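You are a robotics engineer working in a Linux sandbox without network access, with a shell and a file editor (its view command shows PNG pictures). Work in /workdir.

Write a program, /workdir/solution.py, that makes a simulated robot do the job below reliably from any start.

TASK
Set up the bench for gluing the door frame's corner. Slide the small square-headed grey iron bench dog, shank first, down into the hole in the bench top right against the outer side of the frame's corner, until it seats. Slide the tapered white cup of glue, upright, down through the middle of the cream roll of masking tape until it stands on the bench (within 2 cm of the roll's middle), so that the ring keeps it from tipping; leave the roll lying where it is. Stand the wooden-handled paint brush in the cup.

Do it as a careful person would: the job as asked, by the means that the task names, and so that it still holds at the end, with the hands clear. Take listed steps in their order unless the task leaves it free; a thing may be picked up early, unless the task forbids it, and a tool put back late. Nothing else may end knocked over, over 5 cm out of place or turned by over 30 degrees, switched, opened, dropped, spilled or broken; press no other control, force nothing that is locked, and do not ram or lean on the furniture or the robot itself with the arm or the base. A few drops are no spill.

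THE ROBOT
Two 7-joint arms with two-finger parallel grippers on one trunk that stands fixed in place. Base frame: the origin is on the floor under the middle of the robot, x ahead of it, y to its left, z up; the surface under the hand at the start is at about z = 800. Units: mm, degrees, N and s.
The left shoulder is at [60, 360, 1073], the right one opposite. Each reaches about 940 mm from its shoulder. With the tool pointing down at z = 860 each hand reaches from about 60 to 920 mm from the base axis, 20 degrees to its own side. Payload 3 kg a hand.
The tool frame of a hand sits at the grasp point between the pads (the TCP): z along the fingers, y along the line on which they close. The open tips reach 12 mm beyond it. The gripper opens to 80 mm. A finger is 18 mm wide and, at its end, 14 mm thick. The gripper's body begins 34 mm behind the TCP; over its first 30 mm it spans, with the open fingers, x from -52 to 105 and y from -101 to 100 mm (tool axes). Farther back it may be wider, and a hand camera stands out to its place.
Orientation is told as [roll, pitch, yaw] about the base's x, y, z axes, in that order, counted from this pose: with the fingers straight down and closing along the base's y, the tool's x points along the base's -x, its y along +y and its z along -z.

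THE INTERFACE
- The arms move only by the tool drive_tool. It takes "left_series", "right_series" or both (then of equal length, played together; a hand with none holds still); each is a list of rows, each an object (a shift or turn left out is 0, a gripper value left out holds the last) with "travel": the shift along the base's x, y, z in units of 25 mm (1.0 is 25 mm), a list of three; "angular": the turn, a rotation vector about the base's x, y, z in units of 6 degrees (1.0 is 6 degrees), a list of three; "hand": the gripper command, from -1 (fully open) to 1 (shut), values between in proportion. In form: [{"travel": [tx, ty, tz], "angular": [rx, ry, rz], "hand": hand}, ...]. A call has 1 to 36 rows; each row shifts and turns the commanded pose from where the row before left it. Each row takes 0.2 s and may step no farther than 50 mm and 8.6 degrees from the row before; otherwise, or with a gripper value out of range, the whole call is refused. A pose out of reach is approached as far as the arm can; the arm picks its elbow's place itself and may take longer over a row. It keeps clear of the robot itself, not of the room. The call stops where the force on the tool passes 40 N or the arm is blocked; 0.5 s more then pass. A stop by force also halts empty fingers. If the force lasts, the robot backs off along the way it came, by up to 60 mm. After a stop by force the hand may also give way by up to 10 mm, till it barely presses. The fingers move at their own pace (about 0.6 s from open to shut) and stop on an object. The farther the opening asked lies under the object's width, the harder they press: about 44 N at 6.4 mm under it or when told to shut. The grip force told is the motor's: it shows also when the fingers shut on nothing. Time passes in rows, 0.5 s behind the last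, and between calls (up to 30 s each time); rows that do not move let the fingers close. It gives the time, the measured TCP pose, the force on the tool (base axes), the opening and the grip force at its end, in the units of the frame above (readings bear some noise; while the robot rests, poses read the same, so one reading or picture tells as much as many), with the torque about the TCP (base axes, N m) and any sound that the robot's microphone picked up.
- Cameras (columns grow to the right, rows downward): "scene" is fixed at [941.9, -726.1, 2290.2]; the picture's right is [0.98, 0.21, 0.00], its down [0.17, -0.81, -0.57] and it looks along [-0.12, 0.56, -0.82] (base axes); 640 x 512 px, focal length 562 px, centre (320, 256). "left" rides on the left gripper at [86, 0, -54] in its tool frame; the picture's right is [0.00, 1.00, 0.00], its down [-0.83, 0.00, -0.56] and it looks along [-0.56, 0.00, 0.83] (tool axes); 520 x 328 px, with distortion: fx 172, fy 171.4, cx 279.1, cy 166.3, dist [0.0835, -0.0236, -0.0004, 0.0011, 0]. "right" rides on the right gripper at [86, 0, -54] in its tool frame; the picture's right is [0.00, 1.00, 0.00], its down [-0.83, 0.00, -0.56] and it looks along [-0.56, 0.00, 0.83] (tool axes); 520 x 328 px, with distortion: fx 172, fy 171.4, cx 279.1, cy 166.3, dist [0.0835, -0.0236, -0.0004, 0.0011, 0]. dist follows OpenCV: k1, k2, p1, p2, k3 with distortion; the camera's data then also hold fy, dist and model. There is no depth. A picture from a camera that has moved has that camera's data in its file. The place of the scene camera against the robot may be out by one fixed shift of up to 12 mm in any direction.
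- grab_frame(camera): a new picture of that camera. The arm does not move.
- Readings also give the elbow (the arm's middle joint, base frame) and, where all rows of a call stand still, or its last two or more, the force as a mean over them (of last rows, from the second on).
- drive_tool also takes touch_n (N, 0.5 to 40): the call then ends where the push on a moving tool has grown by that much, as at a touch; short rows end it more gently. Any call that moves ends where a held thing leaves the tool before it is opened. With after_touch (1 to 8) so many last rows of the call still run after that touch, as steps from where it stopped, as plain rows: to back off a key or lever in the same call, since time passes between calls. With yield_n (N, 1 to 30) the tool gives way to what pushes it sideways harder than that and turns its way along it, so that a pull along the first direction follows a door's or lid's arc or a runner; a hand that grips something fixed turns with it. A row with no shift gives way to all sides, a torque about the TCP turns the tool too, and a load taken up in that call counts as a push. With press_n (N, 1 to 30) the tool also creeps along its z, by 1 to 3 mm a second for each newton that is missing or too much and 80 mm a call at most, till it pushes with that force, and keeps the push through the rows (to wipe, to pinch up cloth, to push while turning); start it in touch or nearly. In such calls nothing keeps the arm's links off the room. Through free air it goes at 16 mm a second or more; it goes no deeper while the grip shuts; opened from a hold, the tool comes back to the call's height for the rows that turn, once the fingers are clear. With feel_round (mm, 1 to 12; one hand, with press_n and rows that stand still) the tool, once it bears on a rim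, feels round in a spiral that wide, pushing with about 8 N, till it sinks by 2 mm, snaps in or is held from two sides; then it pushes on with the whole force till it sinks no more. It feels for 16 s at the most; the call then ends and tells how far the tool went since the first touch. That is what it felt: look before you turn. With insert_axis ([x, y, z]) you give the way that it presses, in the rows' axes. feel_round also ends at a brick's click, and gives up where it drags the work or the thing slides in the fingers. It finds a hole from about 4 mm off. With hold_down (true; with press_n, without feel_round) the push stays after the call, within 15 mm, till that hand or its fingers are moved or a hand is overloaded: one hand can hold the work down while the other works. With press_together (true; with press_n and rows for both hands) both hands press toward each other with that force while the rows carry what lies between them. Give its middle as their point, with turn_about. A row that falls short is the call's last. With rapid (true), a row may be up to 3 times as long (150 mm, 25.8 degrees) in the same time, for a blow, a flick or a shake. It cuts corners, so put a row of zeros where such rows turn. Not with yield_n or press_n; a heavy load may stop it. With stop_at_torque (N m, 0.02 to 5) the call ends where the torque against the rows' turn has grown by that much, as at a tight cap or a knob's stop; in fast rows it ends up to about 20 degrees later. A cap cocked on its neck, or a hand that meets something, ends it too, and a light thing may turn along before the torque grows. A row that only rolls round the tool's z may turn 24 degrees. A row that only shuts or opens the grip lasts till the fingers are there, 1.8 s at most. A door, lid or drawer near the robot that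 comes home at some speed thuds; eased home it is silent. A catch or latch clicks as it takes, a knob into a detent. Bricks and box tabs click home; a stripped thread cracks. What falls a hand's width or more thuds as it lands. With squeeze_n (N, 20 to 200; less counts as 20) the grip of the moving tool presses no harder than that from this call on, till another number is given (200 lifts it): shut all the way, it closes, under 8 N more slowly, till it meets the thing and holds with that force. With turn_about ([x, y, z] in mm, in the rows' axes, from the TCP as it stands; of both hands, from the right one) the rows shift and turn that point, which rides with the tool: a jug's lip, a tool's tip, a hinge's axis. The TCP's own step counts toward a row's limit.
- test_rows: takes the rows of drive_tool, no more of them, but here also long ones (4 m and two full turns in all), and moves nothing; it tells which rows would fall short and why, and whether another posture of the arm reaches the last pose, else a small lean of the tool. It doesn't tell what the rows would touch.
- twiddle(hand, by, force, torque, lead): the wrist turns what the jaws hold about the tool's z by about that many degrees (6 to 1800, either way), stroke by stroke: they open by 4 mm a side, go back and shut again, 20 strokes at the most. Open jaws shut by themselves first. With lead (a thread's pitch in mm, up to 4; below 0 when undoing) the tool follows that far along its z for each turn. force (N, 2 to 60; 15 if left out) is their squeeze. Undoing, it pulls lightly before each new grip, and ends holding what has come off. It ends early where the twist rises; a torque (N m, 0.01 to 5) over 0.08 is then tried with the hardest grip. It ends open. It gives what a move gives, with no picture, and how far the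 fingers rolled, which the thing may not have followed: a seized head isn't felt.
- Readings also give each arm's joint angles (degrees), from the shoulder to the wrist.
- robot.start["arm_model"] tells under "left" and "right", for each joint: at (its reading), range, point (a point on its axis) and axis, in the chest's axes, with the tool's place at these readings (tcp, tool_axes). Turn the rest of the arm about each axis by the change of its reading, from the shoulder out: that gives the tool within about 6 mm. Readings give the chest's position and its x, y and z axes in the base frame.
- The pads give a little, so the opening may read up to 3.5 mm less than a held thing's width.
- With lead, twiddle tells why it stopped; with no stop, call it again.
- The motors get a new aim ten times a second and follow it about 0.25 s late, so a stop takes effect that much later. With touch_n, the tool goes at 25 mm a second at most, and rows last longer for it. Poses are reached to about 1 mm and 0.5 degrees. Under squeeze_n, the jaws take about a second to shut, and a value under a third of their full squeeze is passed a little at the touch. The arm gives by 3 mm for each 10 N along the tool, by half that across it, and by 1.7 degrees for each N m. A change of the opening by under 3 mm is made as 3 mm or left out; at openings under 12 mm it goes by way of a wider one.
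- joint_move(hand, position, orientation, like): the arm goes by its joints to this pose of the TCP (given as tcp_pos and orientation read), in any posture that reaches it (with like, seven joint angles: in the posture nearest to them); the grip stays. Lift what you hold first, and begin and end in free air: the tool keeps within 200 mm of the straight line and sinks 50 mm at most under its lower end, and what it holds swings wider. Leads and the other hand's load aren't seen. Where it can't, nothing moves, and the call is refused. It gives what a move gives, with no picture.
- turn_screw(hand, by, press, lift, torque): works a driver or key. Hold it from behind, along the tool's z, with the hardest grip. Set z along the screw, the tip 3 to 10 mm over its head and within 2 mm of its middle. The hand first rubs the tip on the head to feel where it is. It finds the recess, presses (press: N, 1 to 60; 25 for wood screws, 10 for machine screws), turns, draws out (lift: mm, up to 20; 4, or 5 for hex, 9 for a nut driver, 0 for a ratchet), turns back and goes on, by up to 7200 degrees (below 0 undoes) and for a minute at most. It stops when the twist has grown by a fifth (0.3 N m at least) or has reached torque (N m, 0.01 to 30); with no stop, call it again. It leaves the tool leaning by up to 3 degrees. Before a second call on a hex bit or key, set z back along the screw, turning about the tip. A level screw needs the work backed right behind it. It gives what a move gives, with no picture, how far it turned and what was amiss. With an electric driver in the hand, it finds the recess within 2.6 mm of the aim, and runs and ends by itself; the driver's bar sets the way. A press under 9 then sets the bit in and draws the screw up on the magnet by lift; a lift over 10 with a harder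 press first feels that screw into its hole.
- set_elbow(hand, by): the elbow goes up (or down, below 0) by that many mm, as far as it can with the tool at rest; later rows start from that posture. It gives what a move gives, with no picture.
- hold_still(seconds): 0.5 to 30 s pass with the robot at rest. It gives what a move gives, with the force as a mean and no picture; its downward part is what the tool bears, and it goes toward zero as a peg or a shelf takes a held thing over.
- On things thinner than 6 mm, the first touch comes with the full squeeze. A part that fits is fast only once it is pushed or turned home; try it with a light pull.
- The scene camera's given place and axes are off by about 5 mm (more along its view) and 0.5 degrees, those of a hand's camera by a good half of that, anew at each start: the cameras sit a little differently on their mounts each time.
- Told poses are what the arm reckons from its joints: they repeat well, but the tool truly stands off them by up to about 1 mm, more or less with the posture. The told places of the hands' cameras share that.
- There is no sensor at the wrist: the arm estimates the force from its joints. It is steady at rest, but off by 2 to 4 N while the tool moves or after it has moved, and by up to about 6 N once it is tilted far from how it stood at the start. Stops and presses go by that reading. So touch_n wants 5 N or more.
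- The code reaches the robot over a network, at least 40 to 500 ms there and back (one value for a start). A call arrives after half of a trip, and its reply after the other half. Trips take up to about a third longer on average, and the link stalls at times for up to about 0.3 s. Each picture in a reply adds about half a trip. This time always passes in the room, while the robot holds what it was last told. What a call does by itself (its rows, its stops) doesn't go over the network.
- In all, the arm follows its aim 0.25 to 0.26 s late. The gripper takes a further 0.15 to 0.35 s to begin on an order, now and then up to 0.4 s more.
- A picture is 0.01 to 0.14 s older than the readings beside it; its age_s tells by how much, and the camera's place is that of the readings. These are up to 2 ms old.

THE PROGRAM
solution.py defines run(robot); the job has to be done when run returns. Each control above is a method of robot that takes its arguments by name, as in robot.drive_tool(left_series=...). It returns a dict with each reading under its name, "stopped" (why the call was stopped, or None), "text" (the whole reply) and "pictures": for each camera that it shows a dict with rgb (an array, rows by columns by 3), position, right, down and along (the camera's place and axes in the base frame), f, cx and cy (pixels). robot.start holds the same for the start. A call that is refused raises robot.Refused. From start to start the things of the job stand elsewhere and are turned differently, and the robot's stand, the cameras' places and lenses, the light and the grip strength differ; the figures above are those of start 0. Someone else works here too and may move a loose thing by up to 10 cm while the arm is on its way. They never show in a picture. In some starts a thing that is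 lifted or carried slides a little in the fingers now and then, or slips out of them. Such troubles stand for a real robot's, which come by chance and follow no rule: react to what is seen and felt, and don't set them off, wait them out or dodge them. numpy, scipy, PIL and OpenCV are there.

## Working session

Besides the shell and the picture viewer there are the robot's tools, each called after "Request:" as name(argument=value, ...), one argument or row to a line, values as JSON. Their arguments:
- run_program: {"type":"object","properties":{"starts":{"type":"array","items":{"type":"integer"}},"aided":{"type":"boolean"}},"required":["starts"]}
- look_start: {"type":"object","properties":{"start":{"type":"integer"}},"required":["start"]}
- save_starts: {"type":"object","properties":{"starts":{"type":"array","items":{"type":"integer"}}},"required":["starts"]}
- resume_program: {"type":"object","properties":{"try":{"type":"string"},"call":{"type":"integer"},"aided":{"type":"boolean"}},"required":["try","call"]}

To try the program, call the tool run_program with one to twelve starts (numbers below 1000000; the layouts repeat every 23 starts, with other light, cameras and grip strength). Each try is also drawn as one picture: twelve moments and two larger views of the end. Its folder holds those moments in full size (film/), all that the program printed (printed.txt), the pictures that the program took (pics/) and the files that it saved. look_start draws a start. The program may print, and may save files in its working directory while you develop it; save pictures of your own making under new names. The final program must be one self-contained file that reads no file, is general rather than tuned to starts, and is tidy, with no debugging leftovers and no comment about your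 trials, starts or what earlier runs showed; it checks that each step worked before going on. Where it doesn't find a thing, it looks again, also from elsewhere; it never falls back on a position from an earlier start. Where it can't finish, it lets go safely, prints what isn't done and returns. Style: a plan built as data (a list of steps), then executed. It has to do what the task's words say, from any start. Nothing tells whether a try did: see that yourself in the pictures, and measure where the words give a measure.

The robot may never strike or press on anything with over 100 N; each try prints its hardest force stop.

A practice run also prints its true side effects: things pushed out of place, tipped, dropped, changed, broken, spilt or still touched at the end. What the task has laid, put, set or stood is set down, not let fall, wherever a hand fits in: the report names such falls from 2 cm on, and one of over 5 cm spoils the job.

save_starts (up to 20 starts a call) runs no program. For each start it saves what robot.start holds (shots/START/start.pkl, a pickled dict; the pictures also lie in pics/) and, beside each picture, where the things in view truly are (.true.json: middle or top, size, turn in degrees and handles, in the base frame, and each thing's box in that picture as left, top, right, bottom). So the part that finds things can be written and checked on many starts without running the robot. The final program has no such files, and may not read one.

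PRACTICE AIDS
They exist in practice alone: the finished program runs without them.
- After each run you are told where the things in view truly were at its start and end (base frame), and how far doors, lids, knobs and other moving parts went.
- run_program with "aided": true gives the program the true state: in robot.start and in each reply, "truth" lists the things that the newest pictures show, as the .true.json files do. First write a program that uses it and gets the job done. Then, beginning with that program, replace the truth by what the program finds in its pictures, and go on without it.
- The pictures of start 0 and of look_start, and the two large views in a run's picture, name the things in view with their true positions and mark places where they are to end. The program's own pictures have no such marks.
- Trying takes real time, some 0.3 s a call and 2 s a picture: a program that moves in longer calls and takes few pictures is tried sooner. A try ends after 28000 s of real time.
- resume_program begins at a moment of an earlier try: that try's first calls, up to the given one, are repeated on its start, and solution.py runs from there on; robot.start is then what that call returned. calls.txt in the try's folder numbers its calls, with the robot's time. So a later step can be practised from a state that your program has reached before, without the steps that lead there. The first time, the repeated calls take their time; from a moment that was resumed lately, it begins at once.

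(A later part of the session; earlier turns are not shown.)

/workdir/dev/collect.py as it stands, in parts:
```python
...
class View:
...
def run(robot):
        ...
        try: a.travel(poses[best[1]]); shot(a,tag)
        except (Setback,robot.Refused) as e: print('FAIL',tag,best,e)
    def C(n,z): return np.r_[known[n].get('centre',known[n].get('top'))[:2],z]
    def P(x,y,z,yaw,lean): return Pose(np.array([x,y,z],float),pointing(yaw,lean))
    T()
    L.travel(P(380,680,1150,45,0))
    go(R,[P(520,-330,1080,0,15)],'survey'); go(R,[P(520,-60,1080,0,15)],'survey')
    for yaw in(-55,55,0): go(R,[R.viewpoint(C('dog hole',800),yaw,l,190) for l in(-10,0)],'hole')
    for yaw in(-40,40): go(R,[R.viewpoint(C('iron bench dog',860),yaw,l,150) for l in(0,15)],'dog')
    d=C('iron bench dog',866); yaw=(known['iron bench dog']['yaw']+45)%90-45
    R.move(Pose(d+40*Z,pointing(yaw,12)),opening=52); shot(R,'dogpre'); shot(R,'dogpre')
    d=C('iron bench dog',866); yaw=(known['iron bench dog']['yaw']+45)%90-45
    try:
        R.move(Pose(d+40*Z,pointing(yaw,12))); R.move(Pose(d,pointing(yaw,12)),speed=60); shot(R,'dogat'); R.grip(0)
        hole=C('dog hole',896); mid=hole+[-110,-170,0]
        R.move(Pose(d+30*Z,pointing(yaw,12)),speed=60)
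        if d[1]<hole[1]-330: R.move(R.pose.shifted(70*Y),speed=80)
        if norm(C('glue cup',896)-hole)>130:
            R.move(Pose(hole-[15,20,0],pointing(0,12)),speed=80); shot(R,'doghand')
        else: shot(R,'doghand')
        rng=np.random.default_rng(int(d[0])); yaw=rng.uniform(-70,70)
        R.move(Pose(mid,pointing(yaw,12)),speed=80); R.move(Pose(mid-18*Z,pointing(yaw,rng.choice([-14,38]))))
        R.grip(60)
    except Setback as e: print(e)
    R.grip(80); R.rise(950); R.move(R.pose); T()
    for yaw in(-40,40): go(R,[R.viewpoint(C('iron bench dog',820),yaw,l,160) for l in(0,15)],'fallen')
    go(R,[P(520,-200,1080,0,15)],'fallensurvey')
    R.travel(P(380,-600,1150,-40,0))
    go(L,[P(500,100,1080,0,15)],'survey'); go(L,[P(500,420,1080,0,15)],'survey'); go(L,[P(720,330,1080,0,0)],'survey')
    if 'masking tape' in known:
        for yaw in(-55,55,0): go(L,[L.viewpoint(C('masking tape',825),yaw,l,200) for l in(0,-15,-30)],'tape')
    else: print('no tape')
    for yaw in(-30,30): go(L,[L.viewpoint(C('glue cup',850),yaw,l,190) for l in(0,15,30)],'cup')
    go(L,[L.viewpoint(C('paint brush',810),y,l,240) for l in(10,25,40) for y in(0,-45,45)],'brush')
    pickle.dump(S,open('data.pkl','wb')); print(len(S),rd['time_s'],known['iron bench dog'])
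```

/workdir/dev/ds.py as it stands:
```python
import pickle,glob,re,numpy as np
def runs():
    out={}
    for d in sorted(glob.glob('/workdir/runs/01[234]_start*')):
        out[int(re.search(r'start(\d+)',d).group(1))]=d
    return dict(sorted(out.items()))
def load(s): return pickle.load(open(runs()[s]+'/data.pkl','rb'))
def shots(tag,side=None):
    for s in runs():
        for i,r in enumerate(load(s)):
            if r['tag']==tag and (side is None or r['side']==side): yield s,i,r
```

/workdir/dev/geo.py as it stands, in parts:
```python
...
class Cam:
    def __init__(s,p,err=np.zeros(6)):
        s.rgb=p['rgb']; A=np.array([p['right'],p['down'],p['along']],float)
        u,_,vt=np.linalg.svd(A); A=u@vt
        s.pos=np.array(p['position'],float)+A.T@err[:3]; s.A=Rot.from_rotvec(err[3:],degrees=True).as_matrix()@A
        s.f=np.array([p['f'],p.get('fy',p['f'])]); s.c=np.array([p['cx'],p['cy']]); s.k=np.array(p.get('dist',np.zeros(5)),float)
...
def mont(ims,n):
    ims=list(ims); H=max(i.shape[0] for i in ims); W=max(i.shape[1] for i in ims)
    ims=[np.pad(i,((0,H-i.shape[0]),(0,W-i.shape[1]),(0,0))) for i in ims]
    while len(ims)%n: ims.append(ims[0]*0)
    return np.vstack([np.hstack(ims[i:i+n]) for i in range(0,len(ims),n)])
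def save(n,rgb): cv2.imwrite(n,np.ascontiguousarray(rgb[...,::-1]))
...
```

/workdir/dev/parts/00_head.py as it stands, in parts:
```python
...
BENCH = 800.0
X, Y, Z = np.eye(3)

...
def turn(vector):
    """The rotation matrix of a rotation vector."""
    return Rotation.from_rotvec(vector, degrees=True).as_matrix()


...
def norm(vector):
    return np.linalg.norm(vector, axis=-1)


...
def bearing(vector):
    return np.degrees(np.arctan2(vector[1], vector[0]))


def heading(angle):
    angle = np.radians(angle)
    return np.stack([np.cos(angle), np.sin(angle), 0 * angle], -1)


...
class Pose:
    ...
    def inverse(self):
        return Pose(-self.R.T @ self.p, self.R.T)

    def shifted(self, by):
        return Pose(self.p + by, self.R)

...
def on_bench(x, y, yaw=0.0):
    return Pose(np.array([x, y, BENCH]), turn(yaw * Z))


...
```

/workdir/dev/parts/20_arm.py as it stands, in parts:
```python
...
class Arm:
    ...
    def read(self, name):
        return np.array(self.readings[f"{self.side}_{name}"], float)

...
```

View /workdir/dev/a.png

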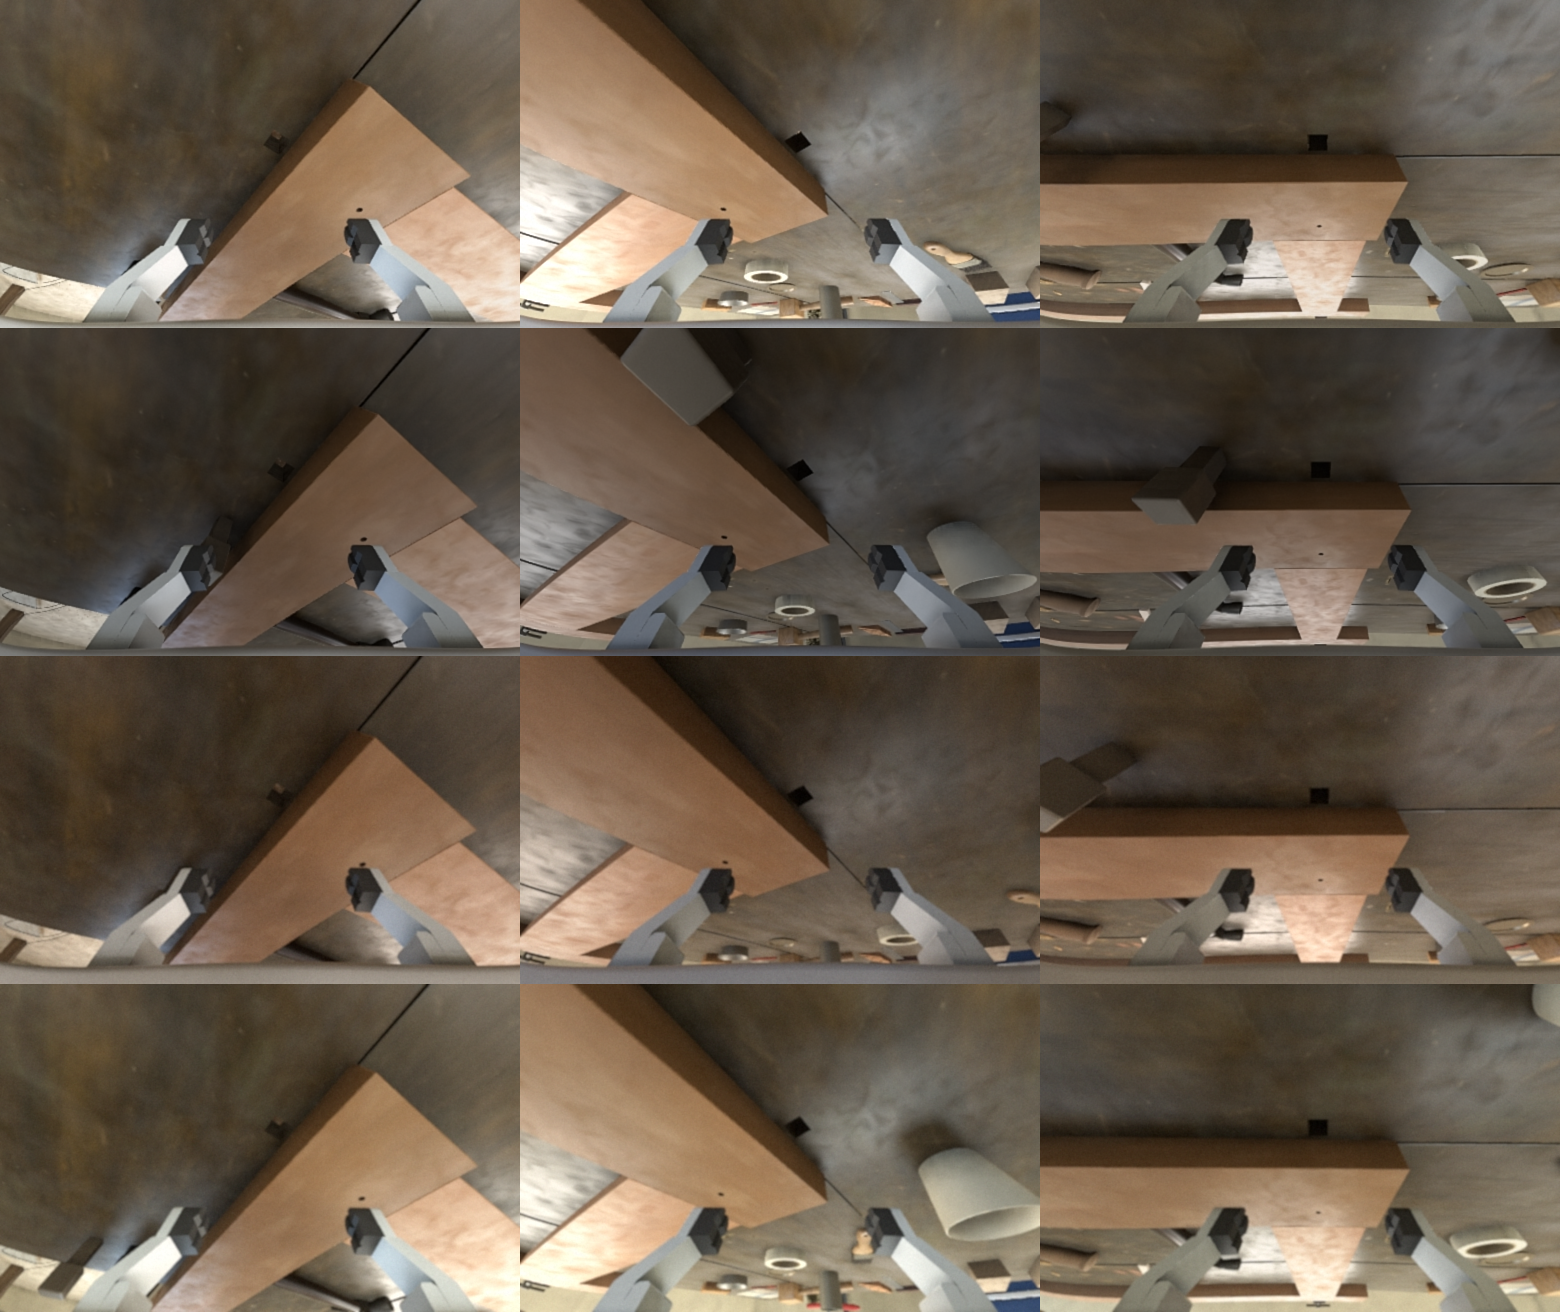

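View /workdir/dev/b.png

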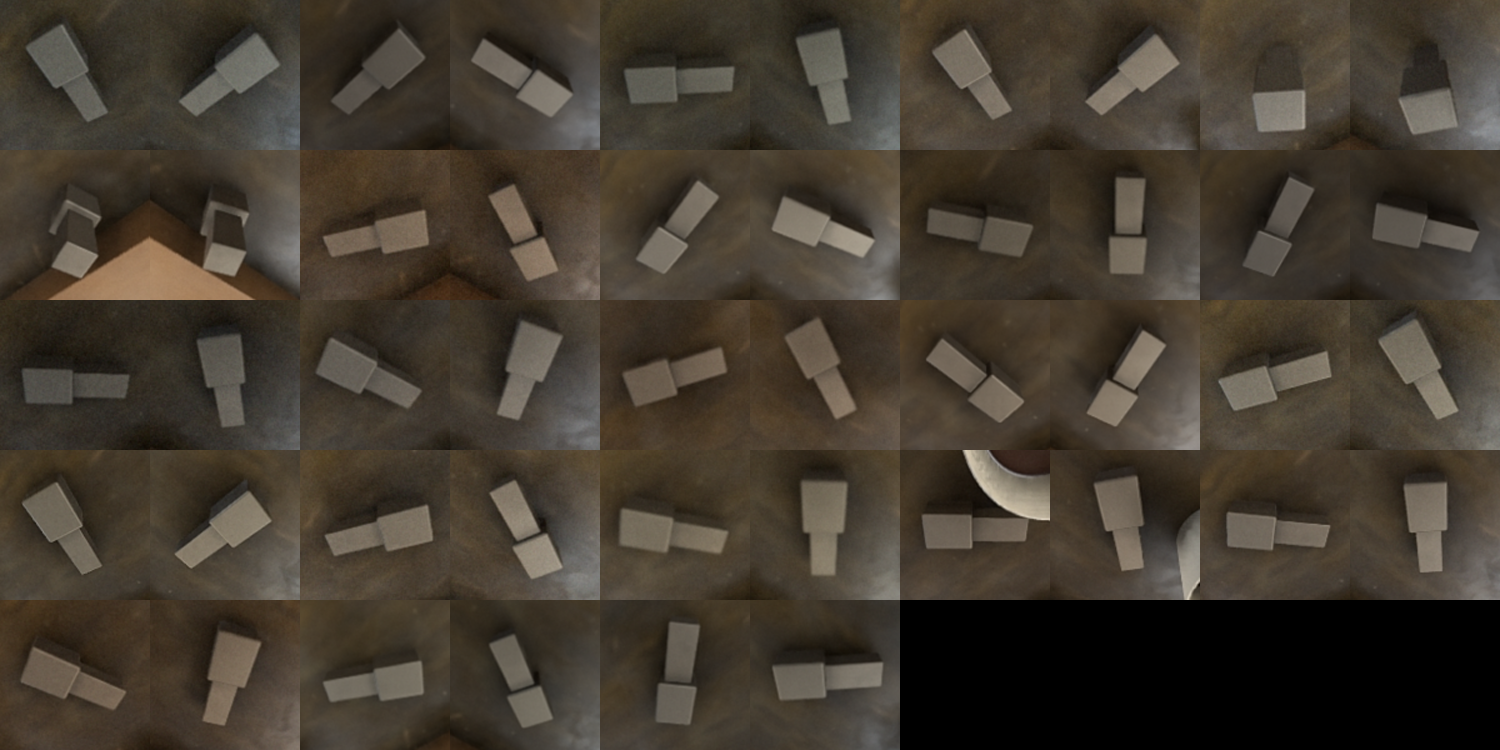

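```bash
cd /workdir/dev; cat > parts/10_vision.py <<'E'

# ---------------------------------------------------------------- pictures

class View:
    """A picture of a hand's camera, with the fingers masked out."""

    def __init__(self, picture, mount_error, tool, opening):
        axes = np.array([picture["right"], picture["down"], picture["along"]]).T
        self.told = Pose(np.array(picture["position"], float), Rotation.from_matrix(axes).as_matrix())
        self.mount_error, self.tool = mount_error, tool
        self.focal = np.array([picture["f"], picture["fy"]])
        self.centre = np.array([picture["cx"], picture["cy"]])
        self.distortion = picture["dist"]
        self.colour = cv2.GaussianBlur(picture["rgb"].astype(np.float32), (0, 0), 0.7)
        self.clear = np.zeros(self.colour.shape[:2], np.float32)
        self.clear[3:-3, 3:-3] = 1
        for part in gripper_hulls(opening):
            cv2.fillConvexPoly(self.clear, cv2.convexHull(self.pixels(tool(part)).astype(np.int32)), 0)

    @property
    def camera(self):
        return self.told @ Pose(self.mount_error[:3], turn(self.mount_error[3:]))

    def pixels(self, points):
        x, y, z = np.moveaxis(self.camera.inverse()(points), -1, 0)
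        z = np.maximum(z, np.hypot(x, y) / 2 + 1e-6)
        x, y = x / z, y / z
        k1, k2, p1, p2, k3 = self.distortion
        r2 = x * x + y * y
        gain = 1 + r2 * (k1 + r2 * (k2 + r2 * k3))
        return np.stack([x * gain + 2 * p1 * x * y + p2 * (r2 + 2 * x * x),
                         y * gain + 2 * p2 * x * y + p1 * (r2 + 2 * y * y)], -1) * self.focal + self.centre

    def colours(self, points):
        """The mean red, green and blue over those of the points that are in the clear."""
        pixels = self.pixels(points)[None]
        weights = sample(self.clear, pixels)[0] + 1e-6
        return weights @ sample(self.colour, pixels)[0] / weights.sum() + 1

    def plan(self, z, step):
        """The picture laid onto a level plane: the plane's points, their colours and which are in the clear."""
        span = 1.9 * (self.camera.p[2] - BENCH)
        xs, ys = (np.arange(max(low, at - span), min(high, at + span), step)
                  for at, (low, high) in zip(self.camera.p, WORK_AREA))
        points = np.stack(np.meshgrid(xs, ys, [z], indexing="ij"), -1)[:, :, 0]
        pixels = self.pixels(points)
        return points, sample(self.colour, pixels), sample(self.clear, pixels) > 0.99


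def sample(image, pixels):
    return cv2.remap(image, pixels.astype(np.float32), None, cv2.INTER_LINEAR)


def gripper_hulls(opening):
    """Convex bodies, in tool axes, that cover what the camera sees of the gripper."""
    def slab(x, near, far, z):
        return [(a, b, z) for a in (-x, x) for b in (near, far)]
    inner = opening / 2 - 2
    finger = [slab(12, inner, inner + 17, 14) + slab(12, inner, inner + 19, -8),
              slab(12, inner + 4, inner + 19, -8) + slab(17, inner + 6, inner + 44, -36)]
    return [np.array(part) * (1, side, 1) for part in finger for side in (-1, 1)] + \
           [np.array(slab(26, y, y + 30, -30) + slab(26, y, y + 30, -56)) for y in range(-105, 100, 30)]


# ---------------------------------------------------------------- finding things by their outlines

@dataclass
class Outline:
    """Points along a level edge of a thing, in its own frame, and the edge's direction at each."""
    points: np.ndarray
    along: np.ndarray


def polyline(corners, height, spacing=2.5):
    corners = np.c_[corners, np.full(len(corners), height)]
    points, along = [], []
    for start, end in zip(corners, corners[1:]):
        count = max(round(norm(end - start) / spacing), 1)
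        shares = (np.arange(count) + 0.5) / count
        for share in shares[1:-1] if count > 5 else shares:
            points.append(start + share * (end - start))
            along.append((end - start) / norm(end - start))
    return Outline(np.array(points), np.array(along))


def rectangle(x0, x1, width, height):
    return polyline([(x0, -width / 2), (x1, -width / 2), (x1, width / 2), (x0, width / 2), (x0, -width / 2)], height)


def square(side, height):
    return rectangle(-side / 2, side / 2, side, height)


def circle(radius, height):
    angles = np.arange(0, 360, 7.5)
    return Outline(radius * heading(angles) + height * Z, heading(angles + 90))


class Shape:
    """What a thing looks like when it rests on the bench: its outlines, its yaws to try and a test of its colours."""

    def __init__(self, name, outlines, yaws, colour_test, step=2.0):
        self.name, self.outlines, self.yaws, self.colour_test, self.step = name, outlines, yaws, colour_test, step
        self.points = np.vstack([outline.points for outline in outlines])
        self.along = np.vstack([outline.along for outline in outlines])


@dataclass
class Sighting:
    shape: Shape
    pose: Pose
    support: float

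    @property
    def yaw(self):
        return bearing(self.pose.R @ X)


def edge_field(colours, clear):
    """Per point the direction of the edge there, by its double angle; near length 1 where the edge is distinct."""
    tone = cv2.GaussianBlur(np.log(colours + 15), (0, 0), 0.6)
    dx, dy = np.gradient(tone, axis=(0, 1))
    field = np.stack([(dx * dx - dy * dy).mean(-1), (2 * dx * dy).mean(-1)], -1)
    field = cv2.GaussianBlur(field, (0, 0), 0.6)
    return field / (norm(field) + 0.03 ** 2)[..., None] * cv2.erode(clear.astype(np.float32), None)[..., None]


def candidates(view, shape, count):
    """The poses on the bench at which the shape's outlines best match the picture's edges."""
    radius = int(np.abs(norm(shape.points[:, :2])).max() / shape.step) + 2
    fields = []
    for outline in shape.outlines:
        points, colours, clear = view.plan(BENCH + outline.points[0, 2], shape.step)
        fields.append(np.pad(edge_field(colours, clear), ((radius, radius), (radius, radius), (0, 0))))
    rows, columns = clear.shape
    best, best_yaw = np.zeros((2, rows, columns), np.float32)
    for yaw in shape.yaws:
        score = np.zeros((rows, columns), np.float32)
        for outline, field in zip(shape.outlines, fields):
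            cells = np.rint(outline.points @ turn(yaw * Z).T / shape.step).astype(int) + radius
            double = 2 * np.radians(bearing(outline.along.T) + yaw + 90)
            kernel = np.zeros((2 * radius + 1, 2 * radius + 1, 2), np.float32)
            np.add.at(kernel, (cells[:, 0], cells[:, 1]), np.c_[np.cos(double), np.sin(double)])
            score += cv2.matchTemplate(field, kernel, cv2.TM_CCORR) / len(shape.points)
        best_yaw[score > best] = yaw
        best = np.maximum(best, score)
    peaks = np.argwhere((best == cv2.dilate(best, np.ones((9, 9)))) & (best > 0.2))
    poses = (on_bench(*points[i, j, :2], best_yaw[i, j]) for i, j in sorted(peaks, key=lambda at: -best[tuple(at)])[:60])
    return [pose for pose in poses if shape.colour_test(view, pose)][:count]


def nearest_edges(view, shape, pose, reach):
    """For each point of the outline: the edge found across it within reach (pixels), that direction, and whether
    the point is in the clear and the edge a distinct one that runs the right way."""
    pixels = view.pixels(pose(shape.points))
    along = view.pixels(pose(shape.points + shape.along)) - pixels
    along /= norm(along)[:, None] + 1e-9
    across = along[:, ::-1] * (1, -1)
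    offsets = np.arange(-reach - 1, reach + 1.1, 0.5)
    line = pixels[:, None] + offsets[:, None] * across[:, None]
    left, middle, right = (sample(view.colour, line + side * along[:, None]) for side in (-1, 0, 1))
    profile = (left + middle + right) / 3
    slope = norm(profile[:, 2:] - profile[:, :-2])
    crest = (slope[:, 1:-1] >= slope[:, :-2]) & (slope[:, 1:-1] > slope[:, 2:])
    peak = 1 + np.argmax(crest * np.sqrt(slope[:, 1:-1]) * np.exp(-(offsets[2:-2] / reach) ** 2), 1)
    every = np.arange(len(peak))
    before, at, after = (slope[every, peak + k] for k in (-1, 0, 1))
    offset = offsets[peak + 1] + 0.25 * np.clip((before - after) / (before - 2 * at + after - 1e-6), -1, 1)
    seen = sample(view.clear, line).min(1) > 0.99
    distinct = (at > 2.0 + 0.025 * norm(profile[every, peak + 1])) & (at > norm(right - left)[every, peak + 1])
    return pixels + offset[:, None] * across, across, seen, seen & distinct & crest[every, peak - 1]


def fit(views, shape, place, spread, reaches=(5, 3, 2)):
    """Adjust some values until the outline lies on the edges in all views.

    place(values) gives the thing's pose; spread tells how far each value is likely to be from 0.
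    Returns the values and the share of the outline that an edge supports.
    """
    values = np.zeros(len(spread))

    def misses(values):
        points = place(values)(shape.points)
        return [np.sum((view.pixels(points[good]) - found[good]) * across[good], 1)
                for view, (found, across, _, good) in zip(views, edges)]

    def residuals(values):
        miss = np.concatenate(misses(values))
        return np.r_[miss / np.hypot(1, miss / (reach / 4)) ** 0.8, values / spread]

    for reach in reaches:
        edges = [nearest_edges(view, shape, place(values), reach) for view in views]
        values = least_squares(residuals, values, x_scale=spread, method="lm", ftol=1e-4).x
    supported = sum(np.sum(np.abs(miss) < 1) for miss in misses(values))
    return values, supported / sum(max(seen.sum(), 0.7 * len(seen)) for _, _, seen, _ in edges)


def slid(pose, values):
    """The pose, moved in the bench's plane by (x, y, yaw)."""
    return Pose(pose.p + (values[0], values[1], 0), turn(values[2] * Z) @ pose.R)


def refine(views, shape, guess, reaches=(5, 3, 2)):
    spread = np.array([10, 10, 10 if len(shape.yaws) > 1 else 0.01])
    values, support = fit(views, shape, lambda values: slid(guess, values), spread, reaches)
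    return Sighting(shape, slid(guess, values), support)


def sightings(view, shapes, least=0.6):
    """All that the picture shows of these shapes, the best supported first."""
    found = [refine([view], shape, guess) for shape in shapes for guess in candidates(view, shape, 3)]
    return sorted((one for one in found if one.support >= least), key=lambda one: -one.support)
E
cat > parts/15_things.py <<'E'

# ---------------------------------------------------------------- the things of the job

def patch(x, y, z, size):
    """A few points on a level surface of a thing."""
    return np.array([(x + a, y + b, z) for a in (-size, 0, size) for b in (-size, 0, size)])


def warmth(colour):
    return np.log(colour[..., 0] / colour[..., 2])


def any_colour(view, pose):
    return True


FRAME_NEAR, FRAME_END, FRAME_TOP = 14.0, 60.0, 44.0
CORNER = Shape("frame's corner",
               [polyline([(FRAME_NEAR, -200), (FRAME_NEAR, FRAME_END), (FRAME_NEAR + 110, FRAME_END)], FRAME_TOP, 5),
                square(22, 0)], np.arange(-12, 13, 1.5), any_colour)
DOG = Shape("bench dog", [square(28, 75)], np.arange(-45, 45, 7.5), any_colour, 1.5)
LYING_DOG = Shape("lying bench dog", [rectangle(-17.5, 17.5, 28, 28), rectangle(17.5, 57.5, 19, 23.5)], np.arange(0, 360, 6), any_colour)
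UPTURNED_DOG = Shape("upturned bench dog", [square(19, 75), square(28, 35)], np.arange(-45, 45, 7.5), any_colour, 1.5)
CUP = Shape("cup", [circle(38, 75)], [0], any_colour)
TAPE = Shape("tape roll", [circle(56, 25), circle(38, 25)], [0], any_colour)
HANDLE = np.array([(-73,0),(-70, 7.5), (-65, 11.8), (-58, 14.3), (-48, 15.3), (-39, 15.5), (-28, 14.9), (-13, 12.5), (-1, 10.8), (8, 10.4), (17, 12.2), (27, 16.8), (39, 21.5), (55, 24.3), (94, 25)])
BRUSH = Shape("brush", [polyline(np.r_[HANDLE[::-1], HANDLE[1:] * (1, -1)], 10, 4)], np.arange(0, 360, 4), any_colour, 3.0)
E
sed -i 's/^X, Y, Z = np.eye(3)/WORK_AREA = ((170.0, 1050.0), (-750.0, 750.0))\nX, Y, Z = np.eye(3)/' parts/00_head.py
cat > lib.py <<'E'
import os,time
_d=os.path.dirname(os.path.abspath(__file__))
exec(''.join(open(f'{_d}/parts/{n}').read() for n in sorted(os.listdir(_d+'/parts')) if n.endswith('.py')))
import ds
from geo import mont,save
def V(r,err=None): return View(r['pic'],np.zeros(6) if err is None else err,Pose(r['p'],r['R']),r['w'])
def draw(view,items,k=1):
    im=cv2.resize((view.colour*(0.6+0.4*view.clear[...,None])).astype(np.uint8),None,fx=k,fy=k,interpolation=cv2.INTER_CUBIC)
    for shape,pose in items:
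        for u,v in view.pixels(pose(shape.points)): cv2.circle(im,(int((u+.5)*k),int((v+.5)*k)),0 if k<2 else 1,(0,255,0),-1)
    return im
def T(r,n):
    o=r['truth'][n]; return np.array(o.get('centre',o.get('top')),float)
E
python3 -c "
from lib import *
D=ds.load(27); ims=[]
for i,sh in ((0,CORNER),(0,DOG),(3,CORNER),(7,DOG),(10,DOG),(11,LYING_DOG),(15,TAPE),(20,CUP),(22,BRUSH)):
    v=V(D[i]); t=time.time(); S=sightings(v,[sh],0.3); print(sh.name,round(time.time()-t,2),[(s.pose.p[:2].round(1).tolist(),round(s.yaw,1),round(s.support,2)) for s in S])
    ims.append(draw(v,[(s.shape,s.pose) for s in S]))
save('a.png',mont(ims,3))
"
```

```text
frame's corner 0.78 [([596.0, -133.3], np.float64(-0.0), np.float64(0.79)), ([596.3, -108.9], np.float64(-0.1), np.float64(0.72)), ([728.3, -263.2], np.float64(-0.0), np.float64(0.71))]
bench dog 0.52 [([577.8, -382.3], np.float64(-42.3), np.float64(0.89)), ([727.1, -389.0], np.float64(-3.3), np.float64(0.72)), ([554.9, -553.1], np.float64(-0.3), np.float64(0.61))]
frame's corner 0.42 [([596.9, -109.2], np.float64(0.1), np.float64(0.82)), ([597.0, -129.8], np.float64(0.2), np.float64(0.74)), ([576.7, -109.0], np.float64(-0.2), np.float64(0.58))]
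bench dog 0.22 [([529.8, -505.0], np.float64(7.1), np.float64(0.64)), ([579.8, -382.0], np.float64(-42.1), np.float64(0.5)), ([557.2, -365.4], np.float64(-41.2), np.float64(0.39))]
bench dog 0.21 [([528.9, -494.3], np.float64(1.0), np.float64(0.5)), ([536.9, -458.2], np.float64(-0.3), np.float64(0.47)), ([483.3, -489.8], np.float64(-3.4), np.float64(0.44))]
lying bench dog 1.46 [([473.4, -306.7], np.float64(-6.4), np.float64(0.65)), ([545.6, -314.3], np.float64(174.2), np.float64(0.51)), ([506.5, -314.6], np.float64(174.4), np.float64(0.49))]
tape roll 0.15 [([662.0, 336.8], np.float64(-0.0), np.float64(1.0)), ([864.6, 466.9], np.float64(0.0), np.float64(0.37))]
cup 0.07 [([504.2, -152.7], np.float64(0.0), np.float64(0.46))]
brush 0.94 [([348.8, 253.3], np.float64(-150.6), np.float64(0.9))]
```

View /workdir/dev/a.png

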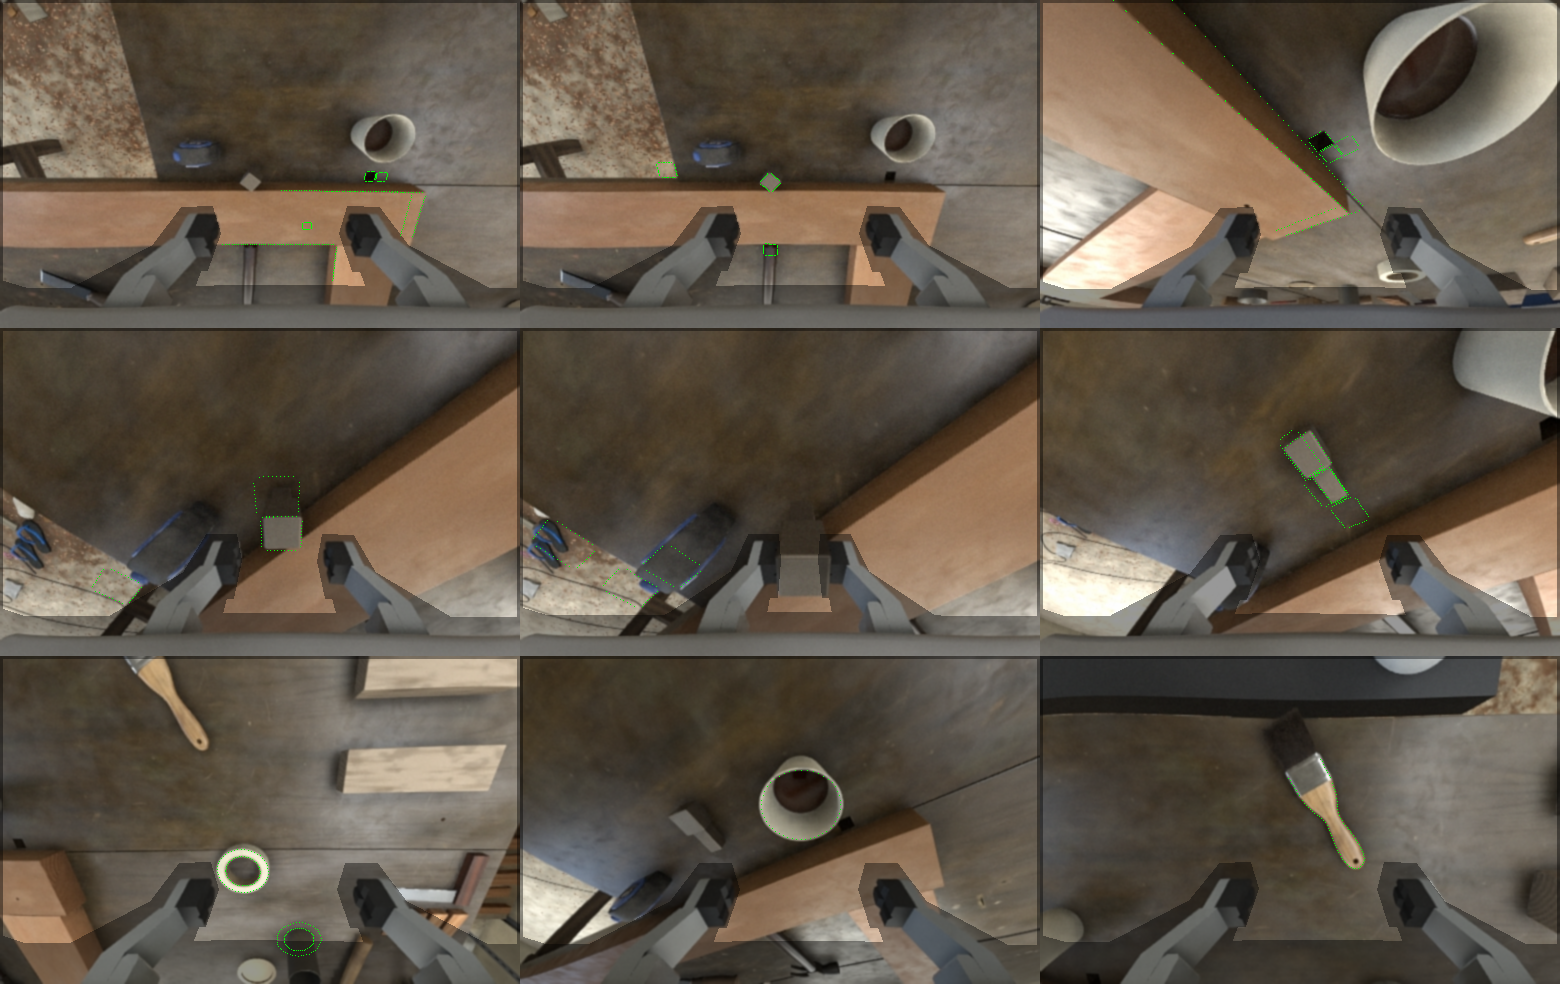

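```bash
cd /workdir/dev; cat > dims.py <<'E'
from lib import *
import pickle
def gfit(views,make,x0,spread,reaches=(8,5,3,2,2)):
    """values: 6 mount + rest; make(rest)-> list of (view indexes, shape, pose)"""
    spread=np.r_[3,3,3,.3,.3,.3,spread]; x0=np.r_[np.zeros(6),x0]; val=x0.copy()
    def setm(v):
        for w in views: w.mount_error=v[:6]
    def misses(v):
        setm(v); out=[]; k=0
        for idx,sh,pose in make(v[6:]):
            for i in idx:
                found,across,_,good=E[k]; k+=1
                out.append(np.sum((views[i].pixels(pose(sh.points)[good])-found[good])*across[good],1))
        return np.concatenate(out)
    for reach in reaches:
        setm(val); E=[nearest_edges(views[i],sh,pose,reach) for idx,sh,pose in make(val[6:]) for i in idx]
        def res(v):
            m=misses(v); return np.r_[m/np.hypot(1,m/(reach/4))**.8,(v-x0)/spread]
        val=least_squares(res,val,x_scale=spread,method='lm',ftol=1e-4).x
    m=misses(val); return val,np.median(abs(m)),np.mean(abs(m)<1)
def seg(a,b,z,n):
    a=np.r_[a,z]; b=np.r_[b,z]; t=np.linspace(.1,.9,n)[:,None]; return Outline(a+t*(b-a),np.tile((b-a)/norm(b-a),(n,1)))
def rect(x0,x1,w,z,n=8): 
    c=[(x0,-w/2),(x1,-w/2),(x1,w/2),(x0,w/2),(x0,-w/2)]; return [seg(a,b,z,n) for a,b in zip(c,c[1:])]
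def S(o): return Shape('',o,[0],None)
if __name__=='__main__':
  np.set_printoptions(precision=2,suppress=True,linewidth=200)
  out=[];ERR={}
  for s in ds.runs():
    D=[r for r in ds.load(s) if r['side']=='right' and r['tag'] in('survey','hole')]
    views=[V(r) for r in D]; h=T(D[-1],'dog hole'); n=range(len(views))
    def make(v):
        near,end,top,wd,side=v
        return [(n,S([seg((near,-250),(near,end),top,50),seg((near,end),(near+wd,end),top,25),seg((near+wd,-350),(near+wd,-50),top,20)]+rect(-side/2,side/2,side,0)),on_bench(h[0],h[1]))]
    val,med,sup=gfit(views,make,[14,80,44,130,22],[3,5,3,10,2]); print(s,val,round(med,2),round(sup,2)); out.append(val); ERR[s,'right']=val[:6]
  print(np.mean(out,0),np.std(out,0)); pickle.dump(ERR,open('err.pkl','wb'))
E
python3 dims.py
```

```text
24 [  0.81   0.55   3.27   0.03   0.17  -0.07  16.07  87.35  43.52 135.72  21.66] 0.14 0.98
25 [  2.95   1.23  -0.58  -0.44   0.09  -0.42  16.13  88.67  42.98 136.1   21.5 ] 0.13 0.97
26 [ -3.33  -0.68   1.11  -0.1    0.12   0.24  15.96  87.34  43.53 136.06  21.1 ] 0.13 0.98
27 [ -1.59   0.22  -5.23  -0.37   0.16  -0.02  16.01  87.56  43.45 135.76  21.52] 0.13 1.0
28 [ -1.96  -1.95  -3.2   -0.23  -0.01  -0.13  15.95  87.59  43.18 135.34  21.42] 0.13 1.0
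29 [  0.11   0.34  -1.49   0.02   0.26   0.35  16.15  87.    43.26 135.36  21.5 ] 0.12 0.96
30 [  0.32  -3.82  -2.    -0.28   0.34  -0.35  16.32  87.61  43.15 136.31  21.08] 0.14 0.99
31 [ -0.65   0.39  -4.89  -0.24   0.39  -0.2   16.23  87.75  43.   136.1   21.44] 0.11 0.98
32 [ -1.93   1.36  -2.12  -0.01   0.1    0.08  16.25  87.65  42.77 135.83  21.07] 0.11 0.98
33 [ -1.59  -0.12  -0.16  -0.03   0.34   0.03  16.69  88.06  42.66 135.81  21.37] 0.09 0.99
34 [  0.59  -2.05  -0.54   0.34  -0.05  -0.11  15.48  87.89  43.55 135.49  21.25] 0.12 0.98
35 [  1.09   2.65  -0.15  -0.18   0.42   0.06  15.61  87.12  44.44 135.94  21.55] 0.17 0.95
36 [  0.32   2.37  -1.96  -0.3   -0.1    0.27  16.08  87.79  43.48 136.66  21.  ] 0.14 0.98
37 [ -0.36  -0.2   -0.75  -0.04   0.33  -0.05  16.12  87.49  43.24 135.85  21.57] 0.13 0.98
38 [ -0.44  -0.72   5.81  -0.38   0.04  -0.36  16.51  87.96  42.41 137.12  21.57] 0.19 0.93
39 [  5.46  -2.4   -1.06  -0.15   0.16  -0.22  16.6   87.44  43.   135.53  21.56] 0.15 0.99
40 [ -0.08  -1.94   1.24  -0.03  -0.23  -0.04  16.13  86.8   43.07 135.28  21.44] 0.18 0.99
41 [  1.72  -2.94   2.62  -0.35   0.11  -0.24  16.27  88.06  43.19 136.61  20.69] 0.15 0.98
42 [  0.51  -0.66  -1.71  -0.69  -0.09  -0.01  16.36  87.83  43.5  135.74  21.45] 0.15 0.99
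43 [ -2.41  -1.45  -3.58  -0.37   0.32  -0.21  16.35  87.45  42.86 135.36  21.41] 0.15 1.0
44 [  0.54  -2.48  -0.76  -0.32  -0.07   0.26  16.01  88.17  43.18 135.96  21.55] 0.1 0.97
45 [  1.86  -2.12  -8.87  -0.33   0.23   0.16  15.78  87.84  43.37 135.83  21.42] 0.12 1.0
46 [ -1.06   0.83   3.07  -0.18  -0.32  -0.    15.72  87.7   43.48 135.88  21.26] 0.1 0.99
[  0.04  -0.59  -0.95  -0.2    0.12  -0.04  16.12  87.66  43.23 135.9   21.36] [1.86 1.67 3.06 0.21 0.2  0.2  0.29 0.4  0.39 0.44 0.23]
```

```bash
cd /workdir/dev; cat > dims2.py <<'E'
from dims import *
np.set_printoptions(precision=2,suppress=True,linewidth=200)
ERR=pickle.load(open('err.pkl','rb'))
def ofit(views,make,x0,spread,reaches=(5,3,2,2)):
    spread=np.array(spread,float); x0=np.array(x0,float); val=x0.copy()
    def misses(v):
        sh,pose=make(v)
        return np.concatenate([np.sum((w.pixels(pose(sh.points)[g])-f[g])*a[g],1) for w,(f,a,_,g) in zip(views,E)])
    for reach in reaches:
        E=[nearest_edges(w,*make(val),reach) for w in views]
        def res(v):
            m=misses(v); return np.r_[m/np.hypot(1,m/(reach/4))**.8,(v-x0)/spread]
        val=least_squares(res,val,x_scale=spread,method='lm',ftol=1e-4).x
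    m=misses(val); return val,np.median(abs(m)),np.mean(abs(m)<1)
def rep(n,o): o=np.array(o); print(n,len(o),np.median(o,0),'\n   sd',np.std(o,0))
A=[];B=[];C=[];Dd=[]
for s in ds.runs():
    D=ds.load(s); e=ERR[s,'right']
    R=[r for r in D if r['tag'] in('dog','dogpre')]; d=T(R[-1],'iron bench dog'); yaw=R[-1]['truth']['iron bench dog']['yaw']
    R=[r for r in R if norm(T(r,'iron bench dog')-d)<1]
    v,m,u=ofit([V(r,e) for r in R],lambda v:(S(rect(-v[3]/2,v[3]/2,v[3],v[4])),on_bench(d[0]+v[0],d[1]+v[1],yaw+v[2])),[0,0,0,27,75],[3,3,3,3,3]); A.append(np.r_[v,m,u])
    R=[r for r in D if r['tag'] in('fallen',)]; o=R[-1]['truth']['iron bench dog']; d=np.array(o['centre'])
    if o['tilt']==90:
        res=[]
        for fl in(0,180):
            yaw=o['yaw']+fl+FL if 0 else None
        g=sightings(V(R[0],e),[LYING_DOG],0.3)[0]; c=g.pose([20,0,0])
        v,m,u=ofit([V(r,e) for r in R],lambda v:(S(rect(-37.5+v[3],-37.5+v[4],v[5],v[6])+rect(-37.5+v[4],37.5-v[3],v[7],v[8])),on_bench(d[0]+v[0],d[1]+v[1],g.yaw+v[2])),[0,0,0,0,35,27,28,19,23.5],[3]*9); B.append(np.r_[v,m,u])
    R=[r for r in D if r['tag']=='tape']; d=T(R[-1],'masking tape'); R=[r for r in R if norm(T(r,'masking tape')-d)<1]
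    R2=[r for r in D if r['tag']=='cup']; c=T(R2[-1],'glue cup'); R2=[r for r in R2 if norm(T(r,'glue cup')-c)<1]
    views=[V(r) for r in R+R2]
    v,m,u=gfit(views,lambda v:[(range(len(R)),S([circle(v[0],v[2]),circle(v[1],v[2])]),on_bench(*d[:2]+v[5:7])),(range(len(R),len(views)),S([circle(v[3],v[4])]),on_bench(*c[:2]+v[7:9]))],[56,38,25,37,75,0,0,0,0],[2,2,.3,2,1,.5,.5,1,1]); C.append(np.r_[v,m,u]); ERR[s,'left']=v[:6]
    R=[r for r in D if r['tag']=='brush']; d=T(R[-1],'paint brush'); yaw=R[-1]['truth']['paint brush']['yaw']
    def mk(v):
        H=HANDLE+[0,0]; H=np.c_[H[:,0],H[:,1]+v[3]*(H[:,1]>0)]
        return S([polyline(np.r_[H[::-1],H[1:]*(1,-1)],v[4],400)]),on_bench(*d[:2],yaw+v[2])@on_bench(-37+v[0],v[1]).shifted(-800*Z)
    v,m,u=ofit([V(r,ERR[s,'left']) for r in R],mk,[0,0,0,0,10],[3,3,3,2,3]); Dd.append(np.r_[v,m,u])
rep('dog',A); rep('lying',B); rep('tapecup',C); rep('brush',Dd); pickle.dump(ERR,open('err.pkl','wb'))
E
python3 dims2.py
```

```text
dog 23 [ 0.33  0.   -0.04 27.63 73.71  0.13  1.  ] 
   sd [0.34 0.34 0.3  0.18 0.82 0.03 0.  ]
lying 21 [ 0.31  0.01  0.02  0.24 34.59 27.53 26.88 19.03 22.9   0.11  0.97] 
   sd [0.38 0.39 0.15 0.16 0.42 0.19 0.73 0.17 0.76 0.03 0.03]
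tapecup 23 [ 0.9  -0.84  1.02 -0.08  0.05  0.02 55.82 37.65 24.95 38.11 75.61  0.01 -0.03  0.52 -0.08  0.11  0.96] 
   sd [2.23 1.21 0.91 0.08 0.08 0.03 0.52 0.32 0.05 0.59 0.38 0.45 0.68 0.45 0.44 0.03 0.02]
brush 23 [-2.12  0.1  -0.01 -0.32 11.1   0.16  0.93] 
   sd [0.72 0.54 0.33 0.25 0.62 0.07 0.08]
```

```bash
cd /workdir/dev; sed -i 's/self.centre = np.array(\[picture\["cx"\], picture\["cy"\]\])/self.centre = np.array([picture["cx"], picture["cy"]]) - 0.5/' parts/10_vision.py; sed -i 's/\[14,80,44,130,22\],\[3,5,3,10,2\]/[16,88,44,136,21.5],[3,5,.05,10,2]/' dims.py; python3 dims.py | tail -1; python3 dims2.py
```

```text
[ -0.24  -0.16  -2.24  -0.02   0.04  -0.04  16.12  87.91  43.99 135.97  21.45] [1.87 1.61 3.05 0.2  0.2  0.2  0.23 0.46 0.   0.47 0.22]
dog 23 [ 0.36 -0.05  0.   27.73 74.63  0.14  1.  ] 
   sd [0.35 0.33 0.31 0.19 0.52 0.04 0.01]
lying 21 [ 0.3  -0.06  0.05 -0.   34.57 27.7  27.31 19.16 23.31  0.1   0.97] 
   sd [0.38 0.38 0.17 0.2  0.36 0.2  0.59 0.17 0.63 0.03 0.03]
tapecup 23 [ 0.54 -1.16  1.08 -0.05 -0.   -0.01 55.87 37.69 24.95 38.05 75.72  0.03 -0.    0.66 -0.08  0.11  0.96] 
   sd [2.22 1.16 0.91 0.09 0.08 0.03 0.52 0.33 0.05 0.58 0.38 0.45 0.68 0.43 0.44 0.03 0.02]
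brush 23 [-2.07 -0.01  0.02 -0.3  11.12  0.17  0.93] 
   sd [0.6  0.49 0.32 0.25 0.57 0.07 0.07]
```

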